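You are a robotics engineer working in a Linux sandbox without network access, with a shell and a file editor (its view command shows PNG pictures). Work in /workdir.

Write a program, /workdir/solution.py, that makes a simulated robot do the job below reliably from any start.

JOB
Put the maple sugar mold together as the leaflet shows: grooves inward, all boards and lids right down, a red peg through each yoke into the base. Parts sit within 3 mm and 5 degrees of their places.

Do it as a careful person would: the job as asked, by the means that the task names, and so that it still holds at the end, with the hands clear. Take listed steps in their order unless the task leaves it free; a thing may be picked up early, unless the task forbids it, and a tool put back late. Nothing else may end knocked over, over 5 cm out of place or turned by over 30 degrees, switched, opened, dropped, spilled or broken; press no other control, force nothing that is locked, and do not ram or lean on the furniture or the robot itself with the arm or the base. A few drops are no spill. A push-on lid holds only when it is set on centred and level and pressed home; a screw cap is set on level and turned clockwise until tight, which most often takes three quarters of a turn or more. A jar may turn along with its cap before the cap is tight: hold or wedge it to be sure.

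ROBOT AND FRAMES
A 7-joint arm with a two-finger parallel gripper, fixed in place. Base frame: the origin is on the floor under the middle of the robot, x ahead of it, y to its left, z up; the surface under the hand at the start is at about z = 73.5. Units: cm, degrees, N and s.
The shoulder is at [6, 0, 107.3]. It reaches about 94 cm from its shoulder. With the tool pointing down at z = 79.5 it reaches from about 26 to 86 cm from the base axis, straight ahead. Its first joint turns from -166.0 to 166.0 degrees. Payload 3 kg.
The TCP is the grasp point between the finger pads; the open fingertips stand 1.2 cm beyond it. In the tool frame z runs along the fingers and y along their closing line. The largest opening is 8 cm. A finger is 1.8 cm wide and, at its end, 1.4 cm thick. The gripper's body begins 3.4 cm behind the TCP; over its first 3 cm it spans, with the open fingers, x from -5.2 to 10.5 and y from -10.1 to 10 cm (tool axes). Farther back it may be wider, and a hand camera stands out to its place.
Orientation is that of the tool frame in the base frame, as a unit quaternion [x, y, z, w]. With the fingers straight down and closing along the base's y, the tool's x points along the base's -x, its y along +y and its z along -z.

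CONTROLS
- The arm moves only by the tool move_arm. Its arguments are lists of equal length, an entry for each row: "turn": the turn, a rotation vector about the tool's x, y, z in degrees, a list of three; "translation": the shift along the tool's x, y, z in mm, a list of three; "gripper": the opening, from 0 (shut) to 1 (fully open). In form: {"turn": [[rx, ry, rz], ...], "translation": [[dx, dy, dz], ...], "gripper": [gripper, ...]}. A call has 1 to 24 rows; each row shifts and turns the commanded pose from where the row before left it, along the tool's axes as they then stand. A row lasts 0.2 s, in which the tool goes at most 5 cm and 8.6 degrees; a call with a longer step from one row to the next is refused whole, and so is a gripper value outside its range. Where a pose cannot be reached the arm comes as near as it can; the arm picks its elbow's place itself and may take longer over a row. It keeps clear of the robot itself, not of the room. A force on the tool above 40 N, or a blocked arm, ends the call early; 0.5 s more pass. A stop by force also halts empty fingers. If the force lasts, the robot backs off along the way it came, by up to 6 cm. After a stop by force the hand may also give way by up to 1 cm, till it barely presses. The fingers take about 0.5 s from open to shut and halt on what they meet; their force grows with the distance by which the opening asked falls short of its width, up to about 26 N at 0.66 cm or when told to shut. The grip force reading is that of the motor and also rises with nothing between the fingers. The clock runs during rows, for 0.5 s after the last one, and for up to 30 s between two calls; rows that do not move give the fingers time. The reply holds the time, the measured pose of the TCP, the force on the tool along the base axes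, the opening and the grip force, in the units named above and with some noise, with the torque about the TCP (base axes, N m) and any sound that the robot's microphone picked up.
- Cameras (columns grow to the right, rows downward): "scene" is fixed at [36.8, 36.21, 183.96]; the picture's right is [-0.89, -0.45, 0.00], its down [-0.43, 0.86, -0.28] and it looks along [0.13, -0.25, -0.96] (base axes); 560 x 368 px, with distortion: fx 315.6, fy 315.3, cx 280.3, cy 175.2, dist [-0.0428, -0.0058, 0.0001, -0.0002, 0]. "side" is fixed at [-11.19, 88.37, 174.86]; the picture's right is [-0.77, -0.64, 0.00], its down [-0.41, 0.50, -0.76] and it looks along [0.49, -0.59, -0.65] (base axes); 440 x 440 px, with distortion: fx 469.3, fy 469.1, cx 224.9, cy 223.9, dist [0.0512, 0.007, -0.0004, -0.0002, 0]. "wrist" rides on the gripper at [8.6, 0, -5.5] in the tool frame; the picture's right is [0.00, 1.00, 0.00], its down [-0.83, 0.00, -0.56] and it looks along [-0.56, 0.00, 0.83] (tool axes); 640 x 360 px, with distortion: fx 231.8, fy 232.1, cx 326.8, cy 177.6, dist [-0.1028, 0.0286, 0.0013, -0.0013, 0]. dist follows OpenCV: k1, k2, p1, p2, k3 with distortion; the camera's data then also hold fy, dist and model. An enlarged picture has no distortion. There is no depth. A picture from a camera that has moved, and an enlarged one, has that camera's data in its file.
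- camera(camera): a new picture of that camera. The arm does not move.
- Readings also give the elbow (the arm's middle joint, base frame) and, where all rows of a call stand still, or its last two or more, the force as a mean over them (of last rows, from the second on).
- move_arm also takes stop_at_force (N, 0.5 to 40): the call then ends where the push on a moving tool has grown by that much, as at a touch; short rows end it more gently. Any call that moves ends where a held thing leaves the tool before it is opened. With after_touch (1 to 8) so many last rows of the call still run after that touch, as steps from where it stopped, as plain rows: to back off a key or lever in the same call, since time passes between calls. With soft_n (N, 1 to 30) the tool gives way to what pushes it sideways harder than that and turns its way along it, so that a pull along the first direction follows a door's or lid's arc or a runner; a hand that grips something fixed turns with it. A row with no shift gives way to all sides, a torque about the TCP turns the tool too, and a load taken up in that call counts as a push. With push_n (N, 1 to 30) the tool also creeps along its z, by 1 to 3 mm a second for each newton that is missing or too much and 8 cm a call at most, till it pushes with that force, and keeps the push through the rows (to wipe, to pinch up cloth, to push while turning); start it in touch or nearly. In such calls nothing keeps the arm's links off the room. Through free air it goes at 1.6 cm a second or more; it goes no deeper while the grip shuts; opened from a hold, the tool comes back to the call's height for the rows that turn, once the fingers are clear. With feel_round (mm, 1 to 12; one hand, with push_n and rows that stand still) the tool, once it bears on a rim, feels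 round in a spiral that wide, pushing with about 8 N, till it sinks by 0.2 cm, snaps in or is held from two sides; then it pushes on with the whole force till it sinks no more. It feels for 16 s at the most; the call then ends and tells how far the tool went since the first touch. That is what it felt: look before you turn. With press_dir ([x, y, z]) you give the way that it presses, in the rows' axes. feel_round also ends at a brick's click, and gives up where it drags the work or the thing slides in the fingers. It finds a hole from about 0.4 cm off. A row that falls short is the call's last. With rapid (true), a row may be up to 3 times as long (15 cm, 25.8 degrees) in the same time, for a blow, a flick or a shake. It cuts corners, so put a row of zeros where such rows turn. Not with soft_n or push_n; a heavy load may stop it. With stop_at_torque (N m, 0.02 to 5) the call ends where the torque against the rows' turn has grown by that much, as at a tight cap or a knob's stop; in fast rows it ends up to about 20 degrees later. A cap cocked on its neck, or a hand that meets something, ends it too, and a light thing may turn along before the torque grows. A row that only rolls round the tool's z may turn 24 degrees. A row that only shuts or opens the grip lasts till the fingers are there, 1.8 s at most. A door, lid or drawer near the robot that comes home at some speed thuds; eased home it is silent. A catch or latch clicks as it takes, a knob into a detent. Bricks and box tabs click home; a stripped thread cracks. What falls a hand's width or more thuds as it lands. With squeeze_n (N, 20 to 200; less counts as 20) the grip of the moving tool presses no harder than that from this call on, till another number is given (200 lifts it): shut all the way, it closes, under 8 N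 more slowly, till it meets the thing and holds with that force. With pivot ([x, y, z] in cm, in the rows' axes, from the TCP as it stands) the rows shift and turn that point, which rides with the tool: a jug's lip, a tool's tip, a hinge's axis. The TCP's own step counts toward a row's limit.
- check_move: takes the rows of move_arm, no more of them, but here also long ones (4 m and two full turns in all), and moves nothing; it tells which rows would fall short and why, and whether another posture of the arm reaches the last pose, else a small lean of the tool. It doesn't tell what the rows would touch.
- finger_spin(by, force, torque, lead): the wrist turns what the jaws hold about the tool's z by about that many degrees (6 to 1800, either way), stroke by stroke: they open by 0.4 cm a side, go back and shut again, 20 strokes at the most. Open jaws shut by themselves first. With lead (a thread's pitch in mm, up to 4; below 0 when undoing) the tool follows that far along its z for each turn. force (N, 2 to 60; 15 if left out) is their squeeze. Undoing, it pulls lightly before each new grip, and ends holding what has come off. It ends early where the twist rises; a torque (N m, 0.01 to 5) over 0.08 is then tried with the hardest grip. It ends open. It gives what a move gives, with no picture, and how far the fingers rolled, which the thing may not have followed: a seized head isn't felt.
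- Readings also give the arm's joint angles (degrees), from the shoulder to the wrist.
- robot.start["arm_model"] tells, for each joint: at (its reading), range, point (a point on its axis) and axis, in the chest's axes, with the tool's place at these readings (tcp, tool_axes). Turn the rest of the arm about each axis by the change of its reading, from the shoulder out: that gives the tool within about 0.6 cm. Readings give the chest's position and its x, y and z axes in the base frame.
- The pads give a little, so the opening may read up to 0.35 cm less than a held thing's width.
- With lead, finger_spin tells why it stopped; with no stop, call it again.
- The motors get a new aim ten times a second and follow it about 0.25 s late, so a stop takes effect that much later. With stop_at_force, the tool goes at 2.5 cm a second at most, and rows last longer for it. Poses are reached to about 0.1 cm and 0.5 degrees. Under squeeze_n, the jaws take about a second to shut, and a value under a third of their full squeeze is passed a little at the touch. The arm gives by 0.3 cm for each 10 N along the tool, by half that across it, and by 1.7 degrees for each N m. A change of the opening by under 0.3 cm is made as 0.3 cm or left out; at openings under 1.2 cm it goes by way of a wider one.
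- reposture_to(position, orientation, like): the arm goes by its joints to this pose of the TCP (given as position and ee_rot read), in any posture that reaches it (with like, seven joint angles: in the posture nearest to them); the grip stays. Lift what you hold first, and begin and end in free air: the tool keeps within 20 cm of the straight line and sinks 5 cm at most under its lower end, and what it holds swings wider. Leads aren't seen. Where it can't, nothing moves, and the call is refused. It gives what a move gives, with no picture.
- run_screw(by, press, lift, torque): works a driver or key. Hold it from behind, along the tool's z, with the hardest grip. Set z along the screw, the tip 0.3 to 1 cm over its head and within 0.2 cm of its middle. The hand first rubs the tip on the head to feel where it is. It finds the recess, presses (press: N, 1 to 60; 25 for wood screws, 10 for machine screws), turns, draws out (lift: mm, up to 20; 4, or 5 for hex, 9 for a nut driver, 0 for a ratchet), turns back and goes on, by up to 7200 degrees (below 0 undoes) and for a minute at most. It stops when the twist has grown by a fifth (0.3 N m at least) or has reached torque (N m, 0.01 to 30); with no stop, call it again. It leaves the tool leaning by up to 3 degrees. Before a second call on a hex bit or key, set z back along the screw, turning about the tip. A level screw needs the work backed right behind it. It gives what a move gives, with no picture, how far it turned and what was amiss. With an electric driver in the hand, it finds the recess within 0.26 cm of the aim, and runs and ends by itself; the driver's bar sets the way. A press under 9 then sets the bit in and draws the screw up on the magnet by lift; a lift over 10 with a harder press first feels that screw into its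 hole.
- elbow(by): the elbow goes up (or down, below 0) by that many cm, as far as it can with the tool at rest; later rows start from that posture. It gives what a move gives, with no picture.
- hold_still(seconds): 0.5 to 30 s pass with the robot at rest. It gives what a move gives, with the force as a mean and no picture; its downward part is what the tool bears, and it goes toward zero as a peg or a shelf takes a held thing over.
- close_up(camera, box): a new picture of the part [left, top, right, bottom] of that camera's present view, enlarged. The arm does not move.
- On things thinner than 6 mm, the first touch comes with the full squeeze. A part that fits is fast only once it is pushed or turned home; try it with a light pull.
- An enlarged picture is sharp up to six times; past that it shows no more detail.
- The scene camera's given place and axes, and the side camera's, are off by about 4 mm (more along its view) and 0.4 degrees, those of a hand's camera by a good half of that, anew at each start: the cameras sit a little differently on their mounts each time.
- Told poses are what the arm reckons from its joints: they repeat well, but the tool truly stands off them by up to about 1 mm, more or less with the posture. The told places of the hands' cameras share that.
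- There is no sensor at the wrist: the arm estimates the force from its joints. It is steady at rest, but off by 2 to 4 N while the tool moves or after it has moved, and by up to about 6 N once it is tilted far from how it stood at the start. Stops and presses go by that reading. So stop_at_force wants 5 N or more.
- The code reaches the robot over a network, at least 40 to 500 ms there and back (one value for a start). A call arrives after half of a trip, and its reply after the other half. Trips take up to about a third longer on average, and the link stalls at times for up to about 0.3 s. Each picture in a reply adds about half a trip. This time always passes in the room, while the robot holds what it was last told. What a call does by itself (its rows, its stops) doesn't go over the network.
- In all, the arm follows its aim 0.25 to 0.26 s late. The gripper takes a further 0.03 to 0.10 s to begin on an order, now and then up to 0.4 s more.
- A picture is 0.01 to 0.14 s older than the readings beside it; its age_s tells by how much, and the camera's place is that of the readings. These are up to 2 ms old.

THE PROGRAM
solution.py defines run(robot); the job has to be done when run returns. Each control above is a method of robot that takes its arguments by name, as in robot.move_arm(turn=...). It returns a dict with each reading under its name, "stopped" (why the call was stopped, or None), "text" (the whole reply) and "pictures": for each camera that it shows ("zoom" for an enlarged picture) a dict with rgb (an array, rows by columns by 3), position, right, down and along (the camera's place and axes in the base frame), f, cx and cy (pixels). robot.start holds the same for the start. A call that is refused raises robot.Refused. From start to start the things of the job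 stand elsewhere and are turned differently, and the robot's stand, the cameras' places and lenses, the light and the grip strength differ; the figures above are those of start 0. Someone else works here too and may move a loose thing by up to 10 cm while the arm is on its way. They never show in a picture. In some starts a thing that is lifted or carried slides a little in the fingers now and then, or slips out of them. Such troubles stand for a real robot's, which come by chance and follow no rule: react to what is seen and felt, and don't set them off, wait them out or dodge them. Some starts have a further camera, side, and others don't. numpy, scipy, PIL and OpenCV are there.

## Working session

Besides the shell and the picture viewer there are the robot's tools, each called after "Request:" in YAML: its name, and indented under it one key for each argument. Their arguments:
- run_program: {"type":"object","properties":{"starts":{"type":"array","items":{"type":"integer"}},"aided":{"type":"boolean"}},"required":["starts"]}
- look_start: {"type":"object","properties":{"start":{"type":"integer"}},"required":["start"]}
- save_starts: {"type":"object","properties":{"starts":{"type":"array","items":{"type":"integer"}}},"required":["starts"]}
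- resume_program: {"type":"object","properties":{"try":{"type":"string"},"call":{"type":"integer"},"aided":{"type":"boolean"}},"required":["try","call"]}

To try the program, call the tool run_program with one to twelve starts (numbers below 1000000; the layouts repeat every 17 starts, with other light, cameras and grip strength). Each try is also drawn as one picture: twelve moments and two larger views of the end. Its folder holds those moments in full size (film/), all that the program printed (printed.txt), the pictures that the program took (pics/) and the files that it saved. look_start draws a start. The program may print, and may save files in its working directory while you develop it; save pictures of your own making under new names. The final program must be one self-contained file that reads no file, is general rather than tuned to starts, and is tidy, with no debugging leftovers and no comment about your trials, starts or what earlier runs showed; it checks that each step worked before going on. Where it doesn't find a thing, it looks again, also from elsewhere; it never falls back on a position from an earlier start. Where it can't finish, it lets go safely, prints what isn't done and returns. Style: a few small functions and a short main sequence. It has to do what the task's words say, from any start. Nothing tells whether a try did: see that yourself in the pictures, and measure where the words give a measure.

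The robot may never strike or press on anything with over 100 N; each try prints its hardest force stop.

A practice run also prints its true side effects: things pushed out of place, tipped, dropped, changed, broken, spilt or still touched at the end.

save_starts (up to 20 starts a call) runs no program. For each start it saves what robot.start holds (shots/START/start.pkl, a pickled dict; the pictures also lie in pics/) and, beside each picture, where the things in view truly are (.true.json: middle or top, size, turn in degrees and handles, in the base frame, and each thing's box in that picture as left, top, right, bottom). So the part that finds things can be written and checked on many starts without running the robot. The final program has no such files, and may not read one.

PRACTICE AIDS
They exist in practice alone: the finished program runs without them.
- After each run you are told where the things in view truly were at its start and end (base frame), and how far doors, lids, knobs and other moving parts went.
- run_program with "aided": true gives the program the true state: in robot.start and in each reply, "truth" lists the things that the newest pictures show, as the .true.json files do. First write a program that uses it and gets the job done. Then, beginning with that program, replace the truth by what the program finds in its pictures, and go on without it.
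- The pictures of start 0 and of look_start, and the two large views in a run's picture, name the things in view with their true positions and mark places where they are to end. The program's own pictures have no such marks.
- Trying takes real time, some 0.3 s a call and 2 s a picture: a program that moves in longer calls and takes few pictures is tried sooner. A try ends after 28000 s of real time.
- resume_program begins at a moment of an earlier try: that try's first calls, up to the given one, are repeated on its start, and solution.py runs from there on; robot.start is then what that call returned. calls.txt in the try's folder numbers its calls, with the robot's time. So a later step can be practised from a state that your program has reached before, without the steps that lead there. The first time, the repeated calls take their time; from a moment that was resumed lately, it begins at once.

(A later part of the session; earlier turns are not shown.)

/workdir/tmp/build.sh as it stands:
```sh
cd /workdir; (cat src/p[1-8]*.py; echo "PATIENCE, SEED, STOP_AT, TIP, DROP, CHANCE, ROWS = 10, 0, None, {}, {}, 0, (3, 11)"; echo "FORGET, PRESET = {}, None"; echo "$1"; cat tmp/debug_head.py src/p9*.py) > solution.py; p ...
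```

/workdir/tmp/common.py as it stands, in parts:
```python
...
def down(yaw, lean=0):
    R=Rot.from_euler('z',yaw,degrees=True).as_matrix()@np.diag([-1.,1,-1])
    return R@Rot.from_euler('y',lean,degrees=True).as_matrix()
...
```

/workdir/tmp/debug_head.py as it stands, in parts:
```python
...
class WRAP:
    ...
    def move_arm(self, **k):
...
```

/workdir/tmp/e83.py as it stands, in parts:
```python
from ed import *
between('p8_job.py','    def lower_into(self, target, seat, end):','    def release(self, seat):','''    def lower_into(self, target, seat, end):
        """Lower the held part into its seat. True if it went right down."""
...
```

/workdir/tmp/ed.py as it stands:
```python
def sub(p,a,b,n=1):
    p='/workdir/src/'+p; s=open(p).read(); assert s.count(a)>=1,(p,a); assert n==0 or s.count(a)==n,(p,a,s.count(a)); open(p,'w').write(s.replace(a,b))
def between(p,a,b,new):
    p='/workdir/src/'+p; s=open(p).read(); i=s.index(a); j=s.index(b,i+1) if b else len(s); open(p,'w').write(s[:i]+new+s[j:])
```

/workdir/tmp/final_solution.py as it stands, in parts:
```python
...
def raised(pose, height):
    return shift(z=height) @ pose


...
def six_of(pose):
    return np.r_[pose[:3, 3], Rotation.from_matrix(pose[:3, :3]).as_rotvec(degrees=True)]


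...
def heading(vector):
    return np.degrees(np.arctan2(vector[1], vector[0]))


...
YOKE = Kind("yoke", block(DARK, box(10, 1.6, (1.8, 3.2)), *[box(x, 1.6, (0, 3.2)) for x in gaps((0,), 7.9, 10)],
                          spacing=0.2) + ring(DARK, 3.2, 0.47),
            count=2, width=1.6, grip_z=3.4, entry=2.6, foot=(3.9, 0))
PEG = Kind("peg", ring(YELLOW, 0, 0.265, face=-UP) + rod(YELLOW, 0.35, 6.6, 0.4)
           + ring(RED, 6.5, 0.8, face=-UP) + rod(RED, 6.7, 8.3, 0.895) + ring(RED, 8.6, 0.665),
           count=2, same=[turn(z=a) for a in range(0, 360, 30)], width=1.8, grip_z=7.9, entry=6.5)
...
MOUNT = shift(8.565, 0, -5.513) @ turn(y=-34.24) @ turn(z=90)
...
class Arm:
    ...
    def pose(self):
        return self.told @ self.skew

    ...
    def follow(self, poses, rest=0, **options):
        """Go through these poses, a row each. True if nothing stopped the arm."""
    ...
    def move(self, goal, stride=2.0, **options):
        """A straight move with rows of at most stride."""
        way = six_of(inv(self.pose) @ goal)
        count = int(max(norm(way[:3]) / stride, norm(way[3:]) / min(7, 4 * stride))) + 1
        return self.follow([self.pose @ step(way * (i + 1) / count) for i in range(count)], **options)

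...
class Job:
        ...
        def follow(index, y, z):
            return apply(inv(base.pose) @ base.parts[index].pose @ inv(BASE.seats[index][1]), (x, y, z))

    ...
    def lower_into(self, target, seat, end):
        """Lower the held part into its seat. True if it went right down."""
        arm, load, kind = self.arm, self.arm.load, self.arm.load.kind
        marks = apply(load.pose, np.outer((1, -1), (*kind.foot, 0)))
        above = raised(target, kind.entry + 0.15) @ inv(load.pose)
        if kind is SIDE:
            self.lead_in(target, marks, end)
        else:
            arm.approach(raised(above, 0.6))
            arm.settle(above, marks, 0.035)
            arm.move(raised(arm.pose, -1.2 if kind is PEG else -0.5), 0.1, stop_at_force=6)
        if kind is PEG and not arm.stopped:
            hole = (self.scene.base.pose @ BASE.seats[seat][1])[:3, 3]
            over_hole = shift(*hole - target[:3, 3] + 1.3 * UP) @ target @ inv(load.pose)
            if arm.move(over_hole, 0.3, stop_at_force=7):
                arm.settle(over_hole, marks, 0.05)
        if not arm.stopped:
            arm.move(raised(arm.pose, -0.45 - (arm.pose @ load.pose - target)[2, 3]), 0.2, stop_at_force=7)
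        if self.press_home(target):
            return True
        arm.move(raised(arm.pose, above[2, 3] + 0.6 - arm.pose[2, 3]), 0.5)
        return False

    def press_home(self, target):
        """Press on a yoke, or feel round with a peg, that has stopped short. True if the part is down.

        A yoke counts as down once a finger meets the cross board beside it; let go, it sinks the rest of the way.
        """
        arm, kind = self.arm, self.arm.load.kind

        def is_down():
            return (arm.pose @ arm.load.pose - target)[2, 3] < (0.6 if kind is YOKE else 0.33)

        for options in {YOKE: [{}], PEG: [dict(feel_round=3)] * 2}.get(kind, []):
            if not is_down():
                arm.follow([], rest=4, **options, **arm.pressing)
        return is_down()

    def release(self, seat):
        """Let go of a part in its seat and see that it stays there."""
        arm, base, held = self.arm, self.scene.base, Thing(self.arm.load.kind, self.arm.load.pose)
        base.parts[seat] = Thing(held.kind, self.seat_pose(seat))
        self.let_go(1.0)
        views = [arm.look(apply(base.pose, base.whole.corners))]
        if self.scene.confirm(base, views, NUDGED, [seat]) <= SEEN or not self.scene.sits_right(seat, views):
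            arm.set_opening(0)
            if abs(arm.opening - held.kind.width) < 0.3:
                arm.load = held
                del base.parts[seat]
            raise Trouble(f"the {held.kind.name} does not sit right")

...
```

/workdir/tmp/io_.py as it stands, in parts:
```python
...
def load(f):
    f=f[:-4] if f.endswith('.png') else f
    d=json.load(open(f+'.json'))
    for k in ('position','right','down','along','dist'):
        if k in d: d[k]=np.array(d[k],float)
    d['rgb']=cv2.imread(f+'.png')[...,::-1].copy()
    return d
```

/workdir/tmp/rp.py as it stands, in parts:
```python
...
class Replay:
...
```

View /workdir/tmp/a.png

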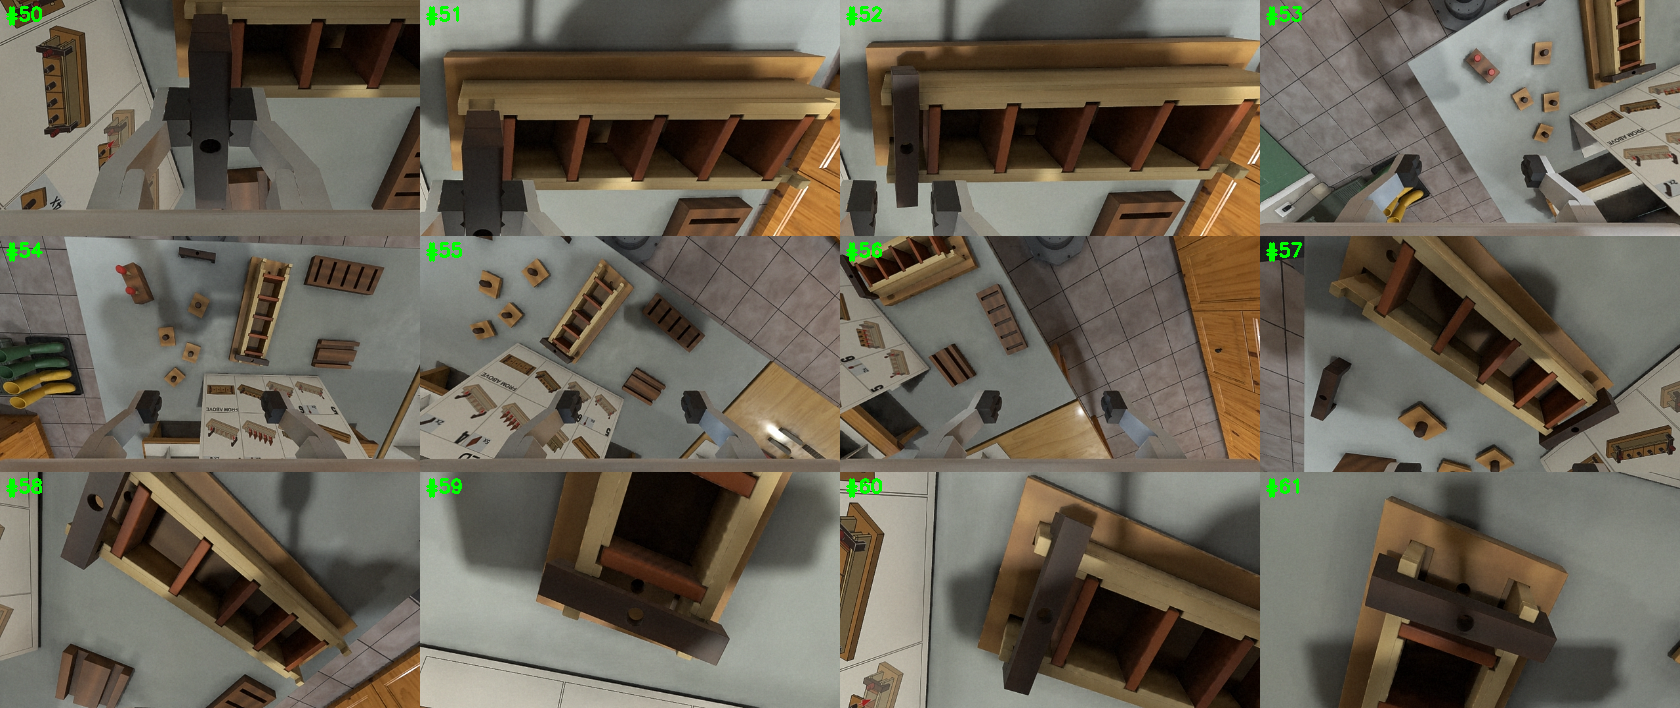

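```bash
cd /workdir/tmp; cat > e85.py <<'E'
from ed import *
between('p8_job.py','    def press_home(self, target):','    def release(self, seat):','''    def gap(self, target):
        """How far the held part is above this pose."""
        return (self.arm.pose @ self.arm.load.pose - target)[2, 3]

    def press_home(self, target):
        """Press on a yoke, or feel round with a peg, that has stopped short. True if the part is down.

        A yoke is down once a finger meets the cross board beside it; the finger is then eased off, so it can open.
        """
        arm, kind = self.arm, self.arm.load.kind
        allowed = 0.6 if kind is YOKE else 0.33
        for options in {YOKE: [{}], PEG: [dict(feel_round=3)] * 2}.get(kind, []):
            if self.gap(target) > allowed:
                arm.follow([], rest=4, **options, **arm.pressing)
        LOG('gap', self.gap(target), arm.reply['wrist_force'], arm.reply['wrist_torque'])
        if self.gap(target) > allowed:
            return False
        if kind is YOKE:
            arm.move(raised(arm.pose, 0.55 - self.gap(target)))
            LOG('eased', self.gap(target))
        return True

''')
sub('p8_job.py','arm.move(raised(arm.pose, -0.45 - (arm.pose @ load.pose - target)[2, 3]), 0.2, stop_at_force=7)','arm.move(raised(arm.pose, -0.45 - self.gap(target)), 0.2, stop_at_force=7)')
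E
python3 e85.py; python3 final.py && python3 lint.py; cp final_solution.py ../solution.py; cp -r ../src src_063; cd ..; python3 -c "import solution"; grep -n -A18 "def press_home" solution.py
```

```text
1775 lines; longest 120
unused def run
over120 0
1638:    def press_home(self, target):
1639-        """Press on a yoke, or feel round with a peg, that has stopped short. True if the part is down.
1640-
1641-        A yoke is down once a finger meets the cross board beside it; the finger is then eased off, so it can open.
1642-        """
1643-        arm, kind = self.arm, self.arm.load.kind
1644-        allowed = 0.6 if kind is YOKE else 0.33
1645-        for options in {YOKE: [{}], PEG: [dict(feel_round=3)] * 2}.get(kind, []):
1646-            if self.gap(target) > allowed:
1647-                arm.follow([], rest=4, **options, **arm.pressing)
1648-        if self.gap(target) > allowed:
1649-            return False
1650-        if kind is YOKE:
1651-            arm.move(raised(arm.pose, 0.55 - self.gap(target)))
1652-        return True
1653-
1654-    def release(self, seat):
1655-        """Let go of a part in its seat and see that it stays there."""
1656-        arm, base, held = self.arm, self.scene.base, Thing(self.arm.load.kind, self.arm.load.pose)
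```

Request:
run_program:
  starts: [363,364,365,366,367,368]

```text
start 363: the program ran to its end; ended at 1339 s after 675 calls; force stops 0; side effects: none; picture: runs/063_start363/film.png
truly, at the start (base frame, cm): sugar mold base middle [62.1, 11.0, 74.7], turned 16.0 degrees; grooved side board middle [74.9, 43.9, 76.9], turned -95.0 degrees; grooved side board middle [69.5, 44.4, 76.9], turned 85.0 degrees; cross board middle [51.0, 42.1, 76.5], turned -94.0 degrees; cross board middle [50.7, 38.0, 76.5], turned -94.0 degrees; cross board middle [50.4, 33.8, 76.5], turned -94.0 degrees; cross board middle [50.2, 29.6, 76.5], turned -94.0 degrees; cross board middle [49.9, 25.4, 76.5], turned -94.0 degrees; dark yoke middle [49.2, -11.2, 75.1], turned 102.0 degrees; red peg middle [62.5, -33.2, 78.4], turned -72.0 degrees; dark yoke middle [53.2, -19.7, 75.1], turned -95.0 degrees; red peg middle [67.2, -31.6, 78.4], turned -72.0 degrees; press lid middle [63.1, -10.7, 75.3], turned -69.0 degrees; press lid middle [67.1, -22.6, 75.3], turned -97.0 degrees; press lid middle [81.9, -10.7, 75.3], turned -68.0 degrees; press lid middle [79.7, -20.9, 75.3], turned -114.0 degrees
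truly, at the end (base frame, cm): sugar mold base middle [62.0, 11.0, 74.7], turned 16.0 degrees; grooved side board middle [62.9, 7.9, 77.9], turned -164.0 degrees; grooved side board middle [61.1, 13.9, 77.9], turned 15.0 degrees; cross board middle [57.0, 9.5, 78.3], turned -163.0 degrees; cross board middle [52.0, 8.1, 78.3], turned 16.0 degrees; cross board middle [62.0, 10.9, 78.3], turned 16.0 degrees; cross board middle [67.0, 12.3, 78.3], turned 16.0 degrees; cross board middle [72.1, 13.7, 78.3], turned 16.0 degrees; dark yoke middle [50.1, 7.6, 79.7], turned -164.0 degrees; red peg middle [50.0, 7.6, 79.1], turned -45.0 degrees; dark yoke middle [74.0, 14.2, 79.7], turned 16.0 degrees; red peg middle [73.9, 14.2, 79.1], turned -44.0 degrees; press lid middle [69.6, 13.0, 81.7], turned 16.0 degrees; press lid middle [64.6, 11.5, 81.7], turned 16.0 degrees; press lid middle [59.6, 10.1, 81.7], turned 16.0 degrees; press lid middle [54.5, 8.8, 81.7], turned -164.0 degrees
Looking again, because the yoke does not go in.
The mold is put together.

start 364: the program ran to its end; ended at 976 s after 572 calls; force stops 0; side effects: none; picture: runs/063_start364/film.png
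truly, at the start (base frame, cm): sugar mold base middle [73.2, 12.5, 74.7], turned -91.0 degrees; grooved side board middle [81.0, 47.9, 76.9], turned -84.0 degrees; grooved side board middle [75.6, 47.3, 76.9], turned 96.0 degrees; cross board middle [60.7, 52.5, 76.5], turned -85.0 degrees; cross board middle [61.1, 48.3, 76.5], turned -85.0 degrees; cross board middle [61.4, 44.1, 76.5], turned -85.0 degrees; cross board middle [61.8, 39.9, 76.5], turned -85.0 degrees; cross board middle [62.1, 35.8, 76.5], turned -85.0 degrees; dark yoke middle [56.6, 0.4, 75.1], turned -83.0 degrees; red peg middle [63.0, -31.4, 78.4], turned -67.0 degrees; dark yoke middle [57.8, -19.4, 75.1], turned -80.0 degrees; red peg middle [67.6, -29.4, 78.4], turned -67.0 degrees; press lid middle [65.7, -9.4, 75.3], turned -123.0 degrees; press lid middle [72.1, -21.4, 75.3], turned -91.0 degrees; press lid middle [76.4, -10.8, 75.3], turned 70.0 degrees; press lid middle [90.3, -18.7, 75.3], turned -74.0 degrees
truly, at the end (base frame, cm): sugar mold base middle [73.1, 12.4, 74.7], turned -91.0 degrees; grooved side board middle [76.3, 12.2, 77.9], turned -91.0 degrees; grooved side board middle [69.9, 12.3, 77.9], turned 89.0 degrees; cross board middle [73.2, 17.5, 78.3], turned -91.0 degrees; cross board middle [73.1, 12.3, 78.3], turned -91.0 degrees; cross board middle [73.0, 7.1, 78.3], turned -91.0 degrees; cross board middle [73.3, 22.7, 78.3], turned 89.0 degrees; cross board middle [72.9, 1.9, 78.3], turned -91.0 degrees; dark yoke middle [73.4, 24.6, 79.7], turned -91.0 degrees; red peg middle [72.8, -0.1, 79.1], turned -30.0 degrees; dark yoke middle [72.8, -0.2, 79.7], turned -91.0 degrees; red peg middle [73.4, 24.7, 79.1], turned -31.0 degrees; press lid middle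 [73.3, 20.1, 81.7], turned -91.0 degrees; press lid middle [73.0, 4.5, 81.7], turned -91.0 degrees; press lid middle [73.2, 14.9, 81.7], turned 89.0 degrees; press lid middle [73.0, 9.7, 81.7], turned -91.0 degrees
Looking again, because the cross board is not where it was.
The mold is put together.

start 365: the program ran to its end; ended at 1118 s after 557 calls; force stops 0; side effects: none; picture: runs/063_start365/film.png
truly, at the start (base frame, cm): sugar mold base middle [35.5, 49.8, 74.7], turned 90.0 degrees; grooved side board middle [22.8, 81.5, 76.9], turned -37.0 degrees; grooved side board middle [19.5, 77.2, 76.9], turned 143.0 degrees; cross board middle [7.1, 71.8, 76.5], turned -70.0 degrees; cross board middle [8.6, 67.9, 76.5], turned -70.0 degrees; cross board middle [10.0, 63.9, 76.5], turned -70.0 degrees; cross board middle [11.4, 60.0, 76.5], turned -70.0 degrees; cross board middle [12.9, 56.0, 76.5], turned -70.0 degrees; dark yoke middle [43.3, 26.8, 75.1], turned 112.0 degrees; red peg middle [68.0, 27.5, 78.4], turned -77.0 degrees; dark yoke middle [47.8, 20.3, 75.1], turned -63.0 degrees; red peg middle [72.9, 28.6, 78.4], turned -77.0 degrees; press lid middle [53.5, 37.0, 75.3], turned -33.0 degrees; press lid middle [61.5, 34.3, 75.3], turned -54.0 degrees; press lid middle [66.8, 48.3, 75.3], turned -59.0 degrees; press lid middle [73.9, 39.7, 75.3], turned -40.0 degrees
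truly, at the end (base frame, cm): sugar mold base middle [35.5, 49.5, 74.7], turned 90.0 degrees; grooved side board middle [38.6, 49.4, 77.9], turned -90.0 degrees; grooved side board middle [32.3, 49.5, 77.9], turned 89.0 degrees; cross board middle [35.5, 59.9, 78.3], turned -91.0 degrees; cross board middle [35.5, 54.6, 78.3], turned -90.0 degrees; cross board middle [35.4, 49.4, 78.3], turned -91.0 degrees; cross board middle [35.4, 44.3, 78.3], turned -91.0 degrees; cross board middle [35.4, 39.0, 78.3], turned -90.0 degrees; dark yoke middle [35.4, 37.0, 79.7], turned -90.0 degrees; red peg middle [35.6, 61.8, 79.1], turned -60.0 degrees; dark yoke middle [35.7, 61.8, 79.7], turned 90.0 degrees; red peg middle [35.4, 37.1, 79.1], turned -90.0 degrees; press lid middle [35.5, 52.0, 81.7], turned -91.0 degrees; press lid middle [35.5, 46.8, 81.7], turned -91.0 degrees; press lid middle [35.5, 41.6, 81.7], turned -90.0 degrees; press lid middle [35.6, 57.2, 81.7], turned -91.0 degrees
Looking again, because the lid fell out of the fingers.
The mold is put together.

start 366: the program ran to its end; ended at 966 s after 540 calls; force stops 0; side effects: none; picture: runs/063_start366/film.png
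truly, at the start (base frame, cm): sugar mold base middle [64.8, 16.8, 74.7], turned -81.0 degrees; grooved side board middle [69.4, 52.1, 76.9], turned -108.0 degrees; grooved side board middle [64.3, 53.8, 76.9], turned 72.0 degrees; cross board middle [48.6, 60.2, 76.5], turned -88.0 degrees; cross board middle [48.7, 56.0, 76.5], turned -88.0 degrees; cross board middle [48.9, 51.8, 76.5], turned -88.0 degrees; cross board middle [49.0, 47.6, 76.5], turned -88.0 degrees; cross board middle [49.2, 43.4, 76.5], turned -88.0 degrees; dark yoke middle [49.1, 5.6, 75.1], turned -160.0 degrees; red peg middle [44.3, -23.5, 78.4], turned -103.0 degrees; dark yoke middle [45.4, -6.9, 75.1], turned -42.0 degrees; red peg middle [49.2, -24.6, 78.4], turned -103.0 degrees; press lid middle [62.9, -6.8, 75.3], turned -96.0 degrees; press lid middle [63.8, -16.9, 75.3], turned -79.0 degrees; press lid middle [71.0, -5.5, 75.3], turned -90.0 degrees; press lid middle [72.7, -19.6, 75.3], turned 70.0 degrees
truly, at the end (base frame, cm): sugar mold base middle [64.8, 16.6, 74.7], turned -82.0 degrees; grooved side board middle [68.0, 17.1, 77.9], turned -82.0 degrees; grooved side board middle [61.7, 16.3, 77.9], turned 99.0 degrees; cross board middle [66.4, 6.3, 78.3], turned 98.0 degrees; cross board middle [65.7, 11.5, 78.3], turned 98.0 degrees; cross board middle [64.9, 16.6, 78.3], turned 98.0 degrees; cross board middle [63.4, 26.9, 78.3], turned 98.0 degrees; cross board middle [64.1, 21.9, 78.3], turned -82.0 degrees; dark yoke middle [66.6, 4.4, 79.7], turned 98.0 degrees; red peg middle [66.6, 4.4, 79.1], turned -52.0 degrees; dark yoke middle [63.0, 28.9, 79.7], turned -82.0 degrees; red peg middle [63.0, 28.9, 79.1], turned -21.0 degrees; press lid middle [64.5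, 19.2, 81.7], turned -82.0 degrees; press lid middle [66.0, 8.9, 81.7], turned -82.0 degrees; press lid middle [65.2, 14.1, 81.7], turned 98.0 degrees; press lid middle [63.8, 24.4, 81.7], turned 98.0 degrees
The mold is put together.

start 367: the program ran to its end; ended at 924 s after 566 calls; force stops 0; side effects: none; picture: runs/063_start367/film.png
truly, at the start (base frame, cm): sugar mold base middle [61.3, 13.2, 74.7], turned -155.0 degrees; grooved side board middle [72.3, 42.5, 76.9], turned -91.0 degrees; grooved side board middle [66.9, 42.6, 76.9], turned 89.0 degrees; cross board middle [57.8, 52.9, 76.5], turned -109.0 degrees; cross board middle [56.5, 48.9, 76.5], turned -109.0 degrees; cross board middle [55.1, 44.9, 76.5], turned -109.0 degrees; cross board middle [53.8, 40.9, 76.5], turned -109.0 degrees; cross board middle [52.5, 36.9, 76.5], turned -109.0 degrees; dark yoke middle [50.2, -4.8, 75.1], turned -82.0 degrees; red peg middle [65.5, -22.6, 78.4], turned -122.0 degrees; dark yoke middle [51.8, -16.9, 75.1], turned -122.0 degrees; red peg middle [69.8, -25.2, 78.4], turned -122.0 degrees; press lid middle [67.7, -6.7, 75.3], turned -76.0 degrees; press lid middle [63.3, -14.7, 75.3], turned -88.0 degrees; press lid middle [84.7, -5.9, 75.3], turned -90.0 degrees; press lid middle [80.2, -14.5, 75.3], turned -70.0 degrees
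truly, at the end (base frame, cm): sugar mold base middle [61.4, 13.2, 74.7], turned -155.0 degrees; grooved side board middle [62.7, 10.2, 77.9], turned -155.0 degrees; grooved side board middle [60.0, 16.0, 77.9], turned 25.0 degrees; cross board middle [70.8, 17.5, 78.3], turned -154.0 degrees; cross board middle [66.1, 15.4, 78.3], turned -155.0 degrees; cross board middle [61.4, 13.2, 78.3], turned -154.0 degrees; cross board middle [56.7, 11.0, 78.3], turned -155.0 degrees; cross board middle [51.9, 8.9, 78.3], turned -155.0 degrees; dark yoke middle [50.2, 7.9, 79.7], turned 25.0 degrees; red peg middle [72.6, 18.3, 79.1], turned -125.0 degrees; dark yoke middle [72.6, 18.3, 79.7], turned 25.0 degrees; red peg middle [50.1, 7.9, 79.1], turned -124.0 degrees; press lid middle [63.9, 14.3, 81.7], turned 25.0 degrees; press lid middle [59.2, 12.0, 81.7], turned 25.0 degrees; press lid middle [54.3, 9.9, 81.7], turned -156.0 degrees; press lid middle [68.5, 16.4, 81.7], turned 25.0 degrees
Looking again, because the lid is not where it was.
The mold is put together.

start 368: the program ran to its end; ended at 955 s after 568 calls; force stops 0; side effects: none; picture: runs/063_start368/film.png
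truly, at the start (base frame, cm): sugar mold base middle [32.5, 39.4, 74.7], turned -144.0 degrees; grooved side board middle [16.4, 74.1, 76.9], turned -18.0 degrees; grooved side board middle [14.7, 68.9, 76.9], turned 162.0 degrees; cross board middle [0.8, 56.1, 76.5], turned -30.0 degrees; cross board middle [4.4, 54.0, 76.5], turned -30.0 degrees; cross board middle [8.0, 51.9, 76.5], turned -30.0 degrees; cross board middle [11.7, 49.8, 76.5], turned -30.0 degrees; cross board middle [15.3, 47.6, 76.5], turned -30.0 degrees; dark yoke middle [43.8, 17.2, 75.1], turned 129.0 degrees; red peg middle [56.7, 1.1, 78.4], turned -74.0 degrees; dark yoke middle [48.2, 6.0, 75.1], turned 90.0 degrees; red peg middle [61.5, 2.5, 78.4], turned -74.0 degrees; press lid middle [49.0, 35.9, 75.3], turned -61.0 degrees; press lid middle [55.9, 20.6, 75.3], turned -124.0 degrees; press lid middle [63.2, 30.1, 75.3], turned -73.0 degrees; press lid middle [75.6, 40.7, 75.3], turned -123.0 degrees
truly, at the end (base frame, cm): sugar mold base middle [32.5, 39.4, 74.7], turned -144.0 degrees; grooved side board middle [34.3, 36.8, 77.9], turned -144.0 degrees; grooved side board middle [30.6, 42.0, 77.9], turned 36.0 degrees; cross board middle [23.9, 33.4, 78.3], turned 36.0 degrees; cross board middle [28.2, 36.4, 78.3], turned 36.0 degrees; cross board middle [32.4, 39.5, 78.3], turned 36.0 degrees; cross board middle [40.9, 45.5, 78.3], turned 36.0 degrees; cross board middle [36.7, 42.4, 78.3], turned 36.0 degrees; dark yoke middle [22.4, 32.1, 79.7], turned -144.0 degrees; red peg middle [42.5, 46.5, 79.1], turned 5.0 degrees; dark yoke middle [42.5, 46.6, 79.7], turned -144.0 degrees; red peg middle [22.4, 32.1, 79.1], turned -24.0 degrees; press lid middle [30.3,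 37.9, 81.7], turned -144.0 degrees; press lid middle [38.8, 43.9, 81.7], turned -144.0 degrees; press lid middle [34.6, 40.9, 81.7], turned 36.0 degrees; press lid middle [26.2, 34.9, 81.7], turned -144.0 degrees
The mold is put together.
```

```bash
cd /workdir; cmp solution.py tmp/final_solution.py && echo final; awk '{if ($4=="close_up") {n++; printf "|%s(%ds) #%d\n", $1, $2, n-1} else if ($4=="move_arm") printf "%.1f ", $2-t; t=$2}' runs/063_start363/calls.txt | sed -n 49,95p | cut -c1-100 | awk 'length>24'; cd runs/063_start363/pics; python3 - <<'E'
import glob,cv2,numpy as np
fs=sorted(glob.glob('*_zoom.png'),key=lambda s:int(s.split('_')[0]))
idx=[49,50,51,52,53,54,55,61]
ims=[cv2.resize(cv2.imread(fs[i]),(420,236)) for i in idx]
for i,im in zip(idx,ims): cv2.putText(im,'#%d'%i,(5,20),0,.6,(0,255,0),2)
cv2.imwrite('/workdir/tmp/a.png',np.vstack([np.hstack(ims[i:i+4]) for i in (0,4)]))
E
```

```text
final
3.0 2.0 1.8 1.6 3.1 5.5 |269(570s) #50
2.8 1.1 1.1 1.1 1.1 2.3 3.3 1.7 2.1 2.0 |283(592s) #52
2.8 1.1 1.1 1.1 1.1 1.1 1.9 3.4 1.6 2.1 2.1 |298(615s) #54
2.9 1.1 2.1 3.1 1.7 2.1 1.9 |309(634s) #56
2.8 1.1 2.0 3.2 1.7 2.0 2.1 |320(653s) #58
2.9 1.3 1.1 1.0 1.1 1.1 1.1 1.1 1.0 1.1 1.9 2.1 1.7 1.7 2.1 |339(679s) #60
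2.9 1.3 1.0 2.1 3.1 1.8 2.0 6.1 1.5 |352(705s) #62
2.6 2.9 1.7 2.5 1.9 3.3 |360(721s) #63
2.8 2.1 1.0 1.8 1.7 3.0 5.4 |389(788s) #70
2.8 1.1 1.0 1.1 1.1 1.1 1.0 1.1 1.1 2.1 3.4 1.1 1.5 2.3 |407(813s) #72
3.0 2.2 1.9 1.7 3.1 4.9 |418(839s) #74
2.8 1.2 1.1 1.2 1.0 1.1 1.1 1.3 1.0 1.1 1.9 2.8 1.6 2.1 2.0 |437(866s) #76
2.9 1.2 1.1 1.1 1.1 1.1 1.2 1.1 2.1 3.4 1.1 1.5 2.3 |454(891s) #78
2.5 1.7 3.8 |460(906s) #79
2.7 2.3 1.7 2.8 2.9 4.4 |488(970s) #86
2.7 1.1 3.5 4.0 1.0 2.8 2.1 2.1 |500(993s) #88
2.9 2.5 1.7 2.7 2.9 4.1 |511(1019s) #90
2.8 1.1 1.1 1.1 1.1 1.0 1.1 1.2 1.1 1.1 3.5 3.6 1.1 1.2 1.1 1.0 2.6 1.7 2.4 |534(1054s) #92
```

View /workdir/tmp/a.png

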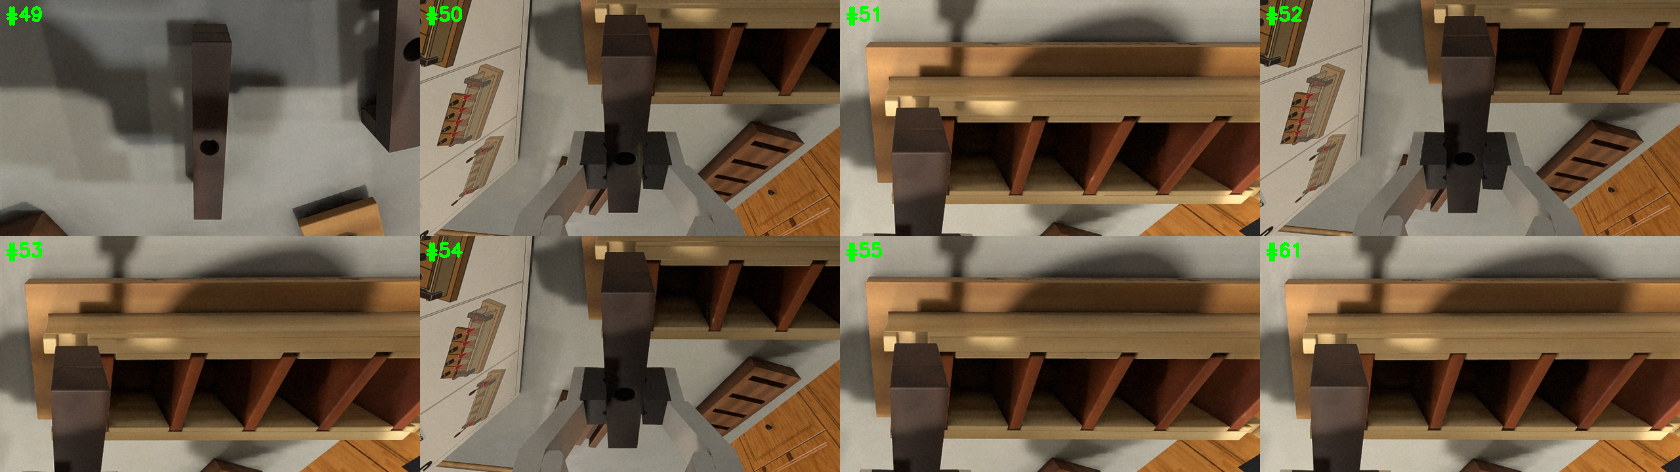

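```bash
cd /workdir; sed -n 252,263p runs/063_start363/calls.txt | tr '\n' ';'; cd tmp; M=$(python3 - <<'E'
from rp import *
r=Replay('063_start363'); print(six_of(inv(MOUNT)@r.mount).round(3).tolist(), ',', (round(float(r.scene.base.pose[0,3]),1),round(float(r.scene.base.pose[1,3]),1),round(float(heading(r.scene.base.pose[:,0])),1)))
E
); echo; echo $M; cd ..; sed -i "s/LOG('gap', self.gap(target), /LOG('gap', self.gap(target), 'tcp', arm.pose[2, 3], 'target', target[2, 3], 'hold', six_of(DOWN @ arm.load.pose), /" src/p8_job.py; bash tmp/build.sh "STOP_AT='peg'; PRESET=($M,tuple(range(7)))"; echo "$M" > tmp/m363.txt
```

```text
252 531.0 s hold_still;253 531.4 s close_up;254 537.3 s move_arm;255 540.4 s move_arm;256 541.8 s hold_still;257 542.2 s close_up;258 548.7 s move_arm;259 549.9 s move_arm;260 551.3 s hold_still;261 551.6 s close_up;262 554.6 s move_arm;263 556.6 s move_arm;
[-0.319, 0.027, 0.357, -0.107, -0.207, -0.139] , (61.9, 11.3, 15.8)
```

Request:
resume_program:
  try: "063_start363"
  call: 255

```text
start 363: the program ran to its end; ended at 807 s after 118 calls; force stops 0; side effects: none; picture: runs/064_start363/film.png
truly, at the start (base frame, cm): sugar mold base middle [62.1, 11.0, 74.7], turned 16.0 degrees; grooved side board middle [74.9, 43.9, 76.9], turned -95.0 degrees; grooved side board middle [69.5, 44.4, 76.9], turned 85.0 degrees; cross board middle [51.0, 42.1, 76.5], turned -94.0 degrees; cross board middle [50.7, 38.0, 76.5], turned -94.0 degrees; cross board middle [50.4, 33.8, 76.5], turned -94.0 degrees; cross board middle [50.2, 29.6, 76.5], turned -94.0 degrees; cross board middle [49.9, 25.4, 76.5], turned -94.0 degrees; dark yoke middle [49.2, -11.2, 75.1], turned 102.0 degrees; red peg middle [62.5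, -33.2, 78.4], turned -72.0 degrees; dark yoke middle [53.2, -19.7, 75.1], turned -95.0 degrees; red peg middle [67.2, -31.6, 78.4], turned -72.0 degrees; press lid middle [63.1, -10.7, 75.3], turned -69.0 degrees; press lid middle [67.1, -22.6, 75.3], turned -97.0 degrees; press lid middle [81.9, -10.7, 75.3], turned -68.0 degrees; press lid middle [79.7, -20.9, 75.3], turned -114.0 degrees
truly, at the end (base frame, cm): sugar mold base middle [62.0, 11.0, 74.7], turned 16.0 degrees; grooved side board middle [62.9, 7.9, 77.9], turned -164.0 degrees; grooved side board middle [61.1, 14.0, 77.9], turned 16.0 degrees; cross board middle [56.9, 9.6, 78.3], turned -164.0 degrees; cross board middle [51.9, 8.2, 78.3], turned 16.0 degrees; cross board middle [61.9, 11.0, 78.3], turned 16.0 degrees; cross board middle [66.9, 12.4, 78.3], turned 16.0 degrees; cross board middle [72.0, 13.8, 78.3], turned 17.0 degrees; dark yoke middle [50.1, 7.6, 79.7], turned -163.0 degrees; red peg middle [52.7, -16.3, 74.2], turned -151.0 degrees; dark yoke middle [73.9, 14.3, 79.7], turned 15.0 degrees; red peg middle [67.2, -31.6, 78.4], turned -72.0 degrees; press lid middle [63.1, -10.7, 75.3], turned -69.0 degrees; press lid middle [67.1, -22.6, 75.3], turned -97.0 degrees; press lid middle [81.9, -10.7, 75.3], turned -68.0 degrees; press lid middle [79.7, -20.9, 75.3], turned -114.0 degrees
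done 9 [] 807.1
```

```bash
cd /workdir; cp tmp/final_solution.py solution.py; grep "^===\|^gap\|^hold\|^enter\|^eased\|^STOP\|TROUBLE\|^sits [78]\|^  part\|^part" runs/064_start363/log.txt | cut -c1-190
```

```text
=== pick yoke [ 53.27 -19.81 73.5 -0. 0. 175.43] grip [ 0. 0. 3.4 0. -0. 180. ] 0.00 1.60 4.00 [18.17 0. -0. ] 604.80
=== insert 8 629.70
hold 0.96 159 [-0.02 0.01 -0.01 0.14 -0.13 0.05] 1.50 #2
part 0 0.80 149 [ 0.01 -0.01 -0.01 0.04 0. 0.03]
part 1 0.84 201 [-0.01 -0.01 -0.04 0.44 0.03 -0.1 ]
enter [[38.8, 0.2, 22.9], [-39.2, 0.0, 23.0]] [-0.8, 1.2, -1.8]
STOP stopped in row 13: the force on the tool chang [-0.9, -0.2, 1.4] [74.0, 14.28, 81.99] 656.90
gap 0.32 tcp 81.99 target 78.24 hold [ 0.02 0. -3.44 0.1 0.11 179.97] [-0.9, -0.2, 1.4] [0.16, -0.08, -0.03]
eased 0.51
sits 8 1.00 189 [ 0.08 0.01 -0.07 0.1 1.25 -0.4 ] 0.22 #4
=== pick yoke [ 49.25 -11.31 73.5 -0. 0. 11.46] grip [ 0. 0. 3.4 0. -0. 0. ] 0.00 1.60 4.00 [26.12 0. -0. ] 663.50
=== insert 7 683.00
hold 0.93 158 [ 0.01 0. -0.04 -0.09 -0.06 0.09] 1.50 #6
part 0 0.92 160 [ 0.08 -0.01 0. -0.02 0. 0.03]
part 1 0.91 202 [ 0.03 -0.01 -0.01 0.14 -0. -0.07]
enter [[39.3, 0.3, 23.0], [-38.7, 0.0, 22.8]] [-0.4, 0.7, 0.1]
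STOP stopped in row 12: the force on the tool chang [-0.7, 0.4, -0.2] [50.15, 7.72, 81.94] 702.10
gap 0.43 tcp 81.94 target 78.15 hold [ 0. 0.01 -3.36 0.06 -0.3 -0.09] [-0.7, 0.4, -0.2] [-0.03, -0.02, -0.04]
eased 0.54
sits 7 0.98 188 [ 0. -0.06 -0.01 0.28 1.1 1.29] 0.21 #8
sits 8 0.95 463 [ 0.05 0.01 0.05 -0.55 0.33 -0.47] 0.12 #9
sits 7 0.96 460 [-0.02 0.01 -0.04 0.41 0.2 1.36] 0.15 #9
=== pick peg [ 62.59 -33.22 74.1 0. 0. 18.57] grip [ 0. 0. 7.9 0. -0. 0. ] 0.00 1.80 4.20 [48.99 0. -0. ] 757.80
=== set down [ 51.02 -13.38 73.63 28.71 49.73 -55.15] [-38.55 34.28 43.01]
hold 0.97 102 [-0.05 0.02 0.02 -0.05 0.63 -0. ] 1.69 #11
```

```bash
cd /workdir; cat > solution.py <<'E'
def run(robot):
    print(robot.start["text"][:330])
    robot.hold_still(seconds=0.5)
    robot.close_up(camera="wrist", box=[180, 90, 480, 259])
E
```

```text
(no output)
```

Request:
resume_program:
  try: "063_start363"
  call: 279

```text
start 363: the program ran to its end; ended at 589 s after 2 calls; force stops 0; side effects: mould yoke2 is still touched; picture: runs/065_start363/film.png
truly, at the start (base frame, cm): sugar mold base middle [62.1, 11.0, 74.7], turned 16.0 degrees; grooved side board middle [74.9, 43.9, 76.9], turned -95.0 degrees; grooved side board middle [69.5, 44.4, 76.9], turned 85.0 degrees; cross board middle [51.0, 42.1, 76.5], turned -94.0 degrees; cross board middle [50.7, 38.0, 76.5], turned -94.0 degrees; cross board middle [50.4, 33.8, 76.5], turned -94.0 degrees; cross board middle [50.2, 29.6, 76.5], turned -94.0 degrees; cross board middle [49.9, 25.4, 76.5], turned -94.0 degrees; dark yoke middle [49.2, -11.2, 75.1], turned 102.0 degrees; red peg middle [62.5, -33.2, 78.4], turned -72.0 degrees; dark yoke middle [53.2, -19.7, 75.1], turned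 -95.0 degrees; red peg middle [67.2, -31.6, 78.4], turned -72.0 degrees; press lid middle [63.1, -10.7, 75.3], turned -69.0 degrees; press lid middle [67.1, -22.6, 75.3], turned -97.0 degrees; press lid middle [81.9, -10.7, 75.3], turned -68.0 degrees; press lid middle [79.7, -20.9, 75.3], turned -114.0 degrees
truly, at the end (base frame, cm): sugar mold base middle [62.0, 11.0, 74.7], turned 16.0 degrees; grooved side board middle [62.9, 7.9, 77.9], turned -164.0 degrees; grooved side board middle [61.1, 14.0, 77.9], turned 16.0 degrees; cross board middle [56.9, 9.6, 78.3], turned -163.0 degrees; cross board middle [51.9, 8.2, 78.3], turned 16.0 degrees; cross board middle [61.9, 11.0, 78.3], turned 17.0 degrees; cross board middle [66.9, 12.4, 78.3], turned 17.0 degrees; cross board middle [72.0, 13.8, 78.3], turned 17.0 degrees; dark yoke middle [49.2, -11.2, 75.1], turned 102.0 degrees; red peg middle [62.5, -33.2, 78.4], turned -72.0 degrees; dark yoke middle [74.1, 14.3, 80.4], turned 16.0 degrees; red peg middle [67.2, -31.6, 78.4], turned -72.0 degrees; press lid middle [63.1, -10.7, 75.3], turned -69.0 degrees; press lid middle [67.1, -22.6, 75.3], turned -97.0 degrees; press lid middle [81.9, -10.7, 75.3], turned -68.0 degrees; press lid middle [79.7, -20.9, 75.3], turned -114.0 degrees
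clock: 586.8
position: [74.09, 14.37, 82.25]
ee_rot: [0.797, -0.603, -0.011, -0.008]
wrist_force: [-3.2, -1.9, 8.8]
mean force: [-2.28, -1.64, 6.91]
wrist_torque: [0.35, -0.03, 0.0]
grip_width: 1.5
finger_force: 39.9
joint angles: [-25.0, 57.0, 46.6, 88.4, -45.7, 55.4, -70.4]
elbow: [35.39, -7.01, 119.82]
joints allow a turn abo
```

```bash
cd /workdir; cp tmp/final_solution.py solution.py; ls runs/065_start363/pics | tail -4
```

```text
326_zoom.json
326_zoom.png
```

```bash
cd /workdir; cat > solution.py <<'E'
def run(robot):
    r = robot.move_arm(turn=[[0, 0, 0]] * 4, translation=[[0, 0, 0]] * 4, gripper=[0.0] * 4, push_n=8, feel_round=2, press_dir=[0, 0, 1])
    print(r["clock"], r["position"], r["wrist_force"], r["stopped"], r["text"][-260:])
E
```

```text
(no output)
```

Request:
resume_program:
  try: "063_start363"
  call: 279

```text
start 363: the program ran to its end; ended at 604 s after 1 calls; force stops 0; side effects: mould cross5 is still touched; mould yoke2 is still touched; picture: runs/066_start363/film.png
truly, at the start (base frame, cm): sugar mold base middle [62.1, 11.0, 74.7], turned 16.0 degrees; grooved side board middle [74.9, 43.9, 76.9], turned -95.0 degrees; grooved side board middle [69.5, 44.4, 76.9], turned 85.0 degrees; cross board middle [51.0, 42.1, 76.5], turned -94.0 degrees; cross board middle [50.7, 38.0, 76.5], turned -94.0 degrees; cross board middle [50.4, 33.8, 76.5], turned -94.0 degrees; cross board middle [50.2, 29.6, 76.5], turned -94.0 degrees; cross board middle [49.9, 25.4, 76.5], turned -94.0 degrees; dark yoke middle [49.2, -11.2, 75.1], turned 102.0 degrees; red peg middle [62.5, -33.2, 78.4], turned -72.0 degrees; dark yoke middle [53.2, -19.7, 75.1], turned -95.0 degrees; red peg middle [67.2, -31.6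, 78.4], turned -72.0 degrees; press lid middle [63.1, -10.7, 75.3], turned -69.0 degrees; press lid middle [67.1, -22.6, 75.3], turned -97.0 degrees; press lid middle [81.9, -10.7, 75.3], turned -68.0 degrees; press lid middle [79.7, -20.9, 75.3], turned -114.0 degrees
truly, at the end (base frame, cm): sugar mold base middle [62.0, 11.0, 74.7], turned 16.0 degrees; grooved side board middle [62.8, 8.0, 77.9], turned -164.0 degrees; grooved side board middle [61.0, 14.0, 77.9], turned 15.0 degrees; cross board middle [56.9, 9.6, 78.3], turned -164.0 degrees; cross board middle [51.9, 8.2, 78.3], turned 16.0 degrees; cross board middle [61.9, 11.0, 78.3], turned 16.0 degrees; cross board middle [67.0, 12.3, 78.3], turned 16.0 degrees; cross board middle [72.0, 13.8, 78.3], turned 17.0 degrees; dark yoke middle [49.2, -11.2, 75.1], turned 102.0 degrees; red peg middle [62.5, -33.2, 78.4], turned -72.0 degrees; dark yoke middle [73.8, 14.2, 80.1], turned 16.0 degrees; red peg middle [67.2, -31.6, 78.4], turned -72.0 degrees; press lid middle [63.1, -10.7, 75.3], turned -69.0 degrees; press lid middle [67.1, -22.6, 75.3], turned -97.0 degrees; press lid middle [81.9, -10.7, 75.3], turned -68.0 degrees; press lid middle [79.7, -20.9, 75.3], turned -114.0 degrees
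603.9 [73.88, 14.37, 81.93] [-1.5, -3.3, 9.1] None elbow: [35.5, -5.69, 120.1]
joints allow a turn about the tool's z of: [230.0, -140.0]
the tool went since the first touch: [-0.2, 0.03, -0.33]
chest position: [-0.03, -0.03, 107.31]
chest axes: [[1.0, 0.0, 0.0002], [0.0, 1.0, 0.0001], [-0.0002, -0.0001, 1.0]]
```

```bash
cd /workdir; cp tmp/final_solution.py solution.py
```

```text
(no output)
```

```bash
cd /workdir; ls; ls tmp | head -100; grep -n "def press_home" -A 32 src/p8_job.py 2>/dev/null || grep -rn "def press_home" -A 32 tmp/src/p8_job.py
```

```text
pics
runs
shots
solution.py
src
start0
tmp
a.png
all.txt
b.png
build.sh
c.png
col.py
common.py
d.png
dbg1.py
dbg2.py
dbg3.py
debug_head.py
dev.py
e1.py
e2.py
e3.py
e4.py
e5.py
e70.py
e73.py
e79.py
e80.py
e81.py
e82.py
e83.py
e84.py
e85.py
ed.py
f1.png
f10.png
f5.png
final.py
final_solution.py
hd.py
io_.py
lg.sh
lint.py
lq.sh
m303.pkl
m312.pkl
m327.pkl
m350.pkl
m363.txt
main_final.py
mont.py
o1.txt
o2.txt
old_solution.py
ov.py
p7_old.py
parts_param.py
planall.py
raw.py
rect.py
room4.png
room8.png
rp.py
s1.py
s331.py
sc0.png
sc1.png
sc2.png
snap.py
src_019
src_024
src_029
src_033
src_036
src_040
src_047
src_051
src_056
src_058
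src_059
src_063
src_v1
sum.sh
t1.py
t10.py
t11.py
t12.py
t13.py
t14.py
t15.py
t16.py
t17.py
t18.py
t19.py
t2.py
t20.py
t21.py
t22.py
t23.py
t24.py
t25.py
t26.py
t27.py
t28.py
t29.py
t3.py
599:    def press_home(self, target):
600-        """Press on a yoke, or feel round with a peg, that has stopped short. True if the part is down.
601-
602-        A yoke is down once a finger meets the cross board beside it; the finger is then eased off, so it can open.
603-        """
604-        arm, kind = self.arm, self.arm.load.kind
605-        allowed = 0.6 if kind is YOKE else 0.33
606-        for options in {YOKE: [{}], PEG: [dict(feel_round=3)] * 2}.get(kind, []):
607-            if self.gap(target) > allowed:
608-                arm.follow([], rest=4, **options, **arm.pressing)
609-        LOG('gap', self.gap(target), 'tcp', arm.pose[2, 3], 'target', target[2, 3], 'hold', six_of(DOWN @ arm.load.pose), arm.reply['wrist_force'], arm.reply['wrist_torque'])
610-        if self.gap(target) > allowed:
611-            return False
612-        if kind is YOKE:
613-            arm.move(raised(arm.pose, 0.55 - self.gap(target)))
614-            LOG('eased', self.gap(target))
615-        return True
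616-
617-    def release(self, seat):
618-        """Let go of a part in its seat and see that it stays there."""
619-        arm, base, held = self.arm, self.scene.base, Thing(self.arm.load.kind, self.arm.load.pose)
620-        base.parts[seat] = Thing(held.kind, self.seat_pose(seat))
621-        self.let_go(1.0)
622-        views = [arm.look(apply(base.pose, base.whole.corners))]
623-        if self.scene.confirm(base, views, NUDGED, [seat]) <= SEEN or not self.scene.sits_right(seat, views):
624-            arm.set_opening(0)
625-            if abs(arm.opening - held.kind.width) < 0.3:
626-                arm.load = held
627-                del base.parts[seat]
628-            raise Trouble(f"the {held.kind.name} does not sit right")
629-
630-    def insert(self, seats):
631-        """Set the held part into one of these seats."""
```

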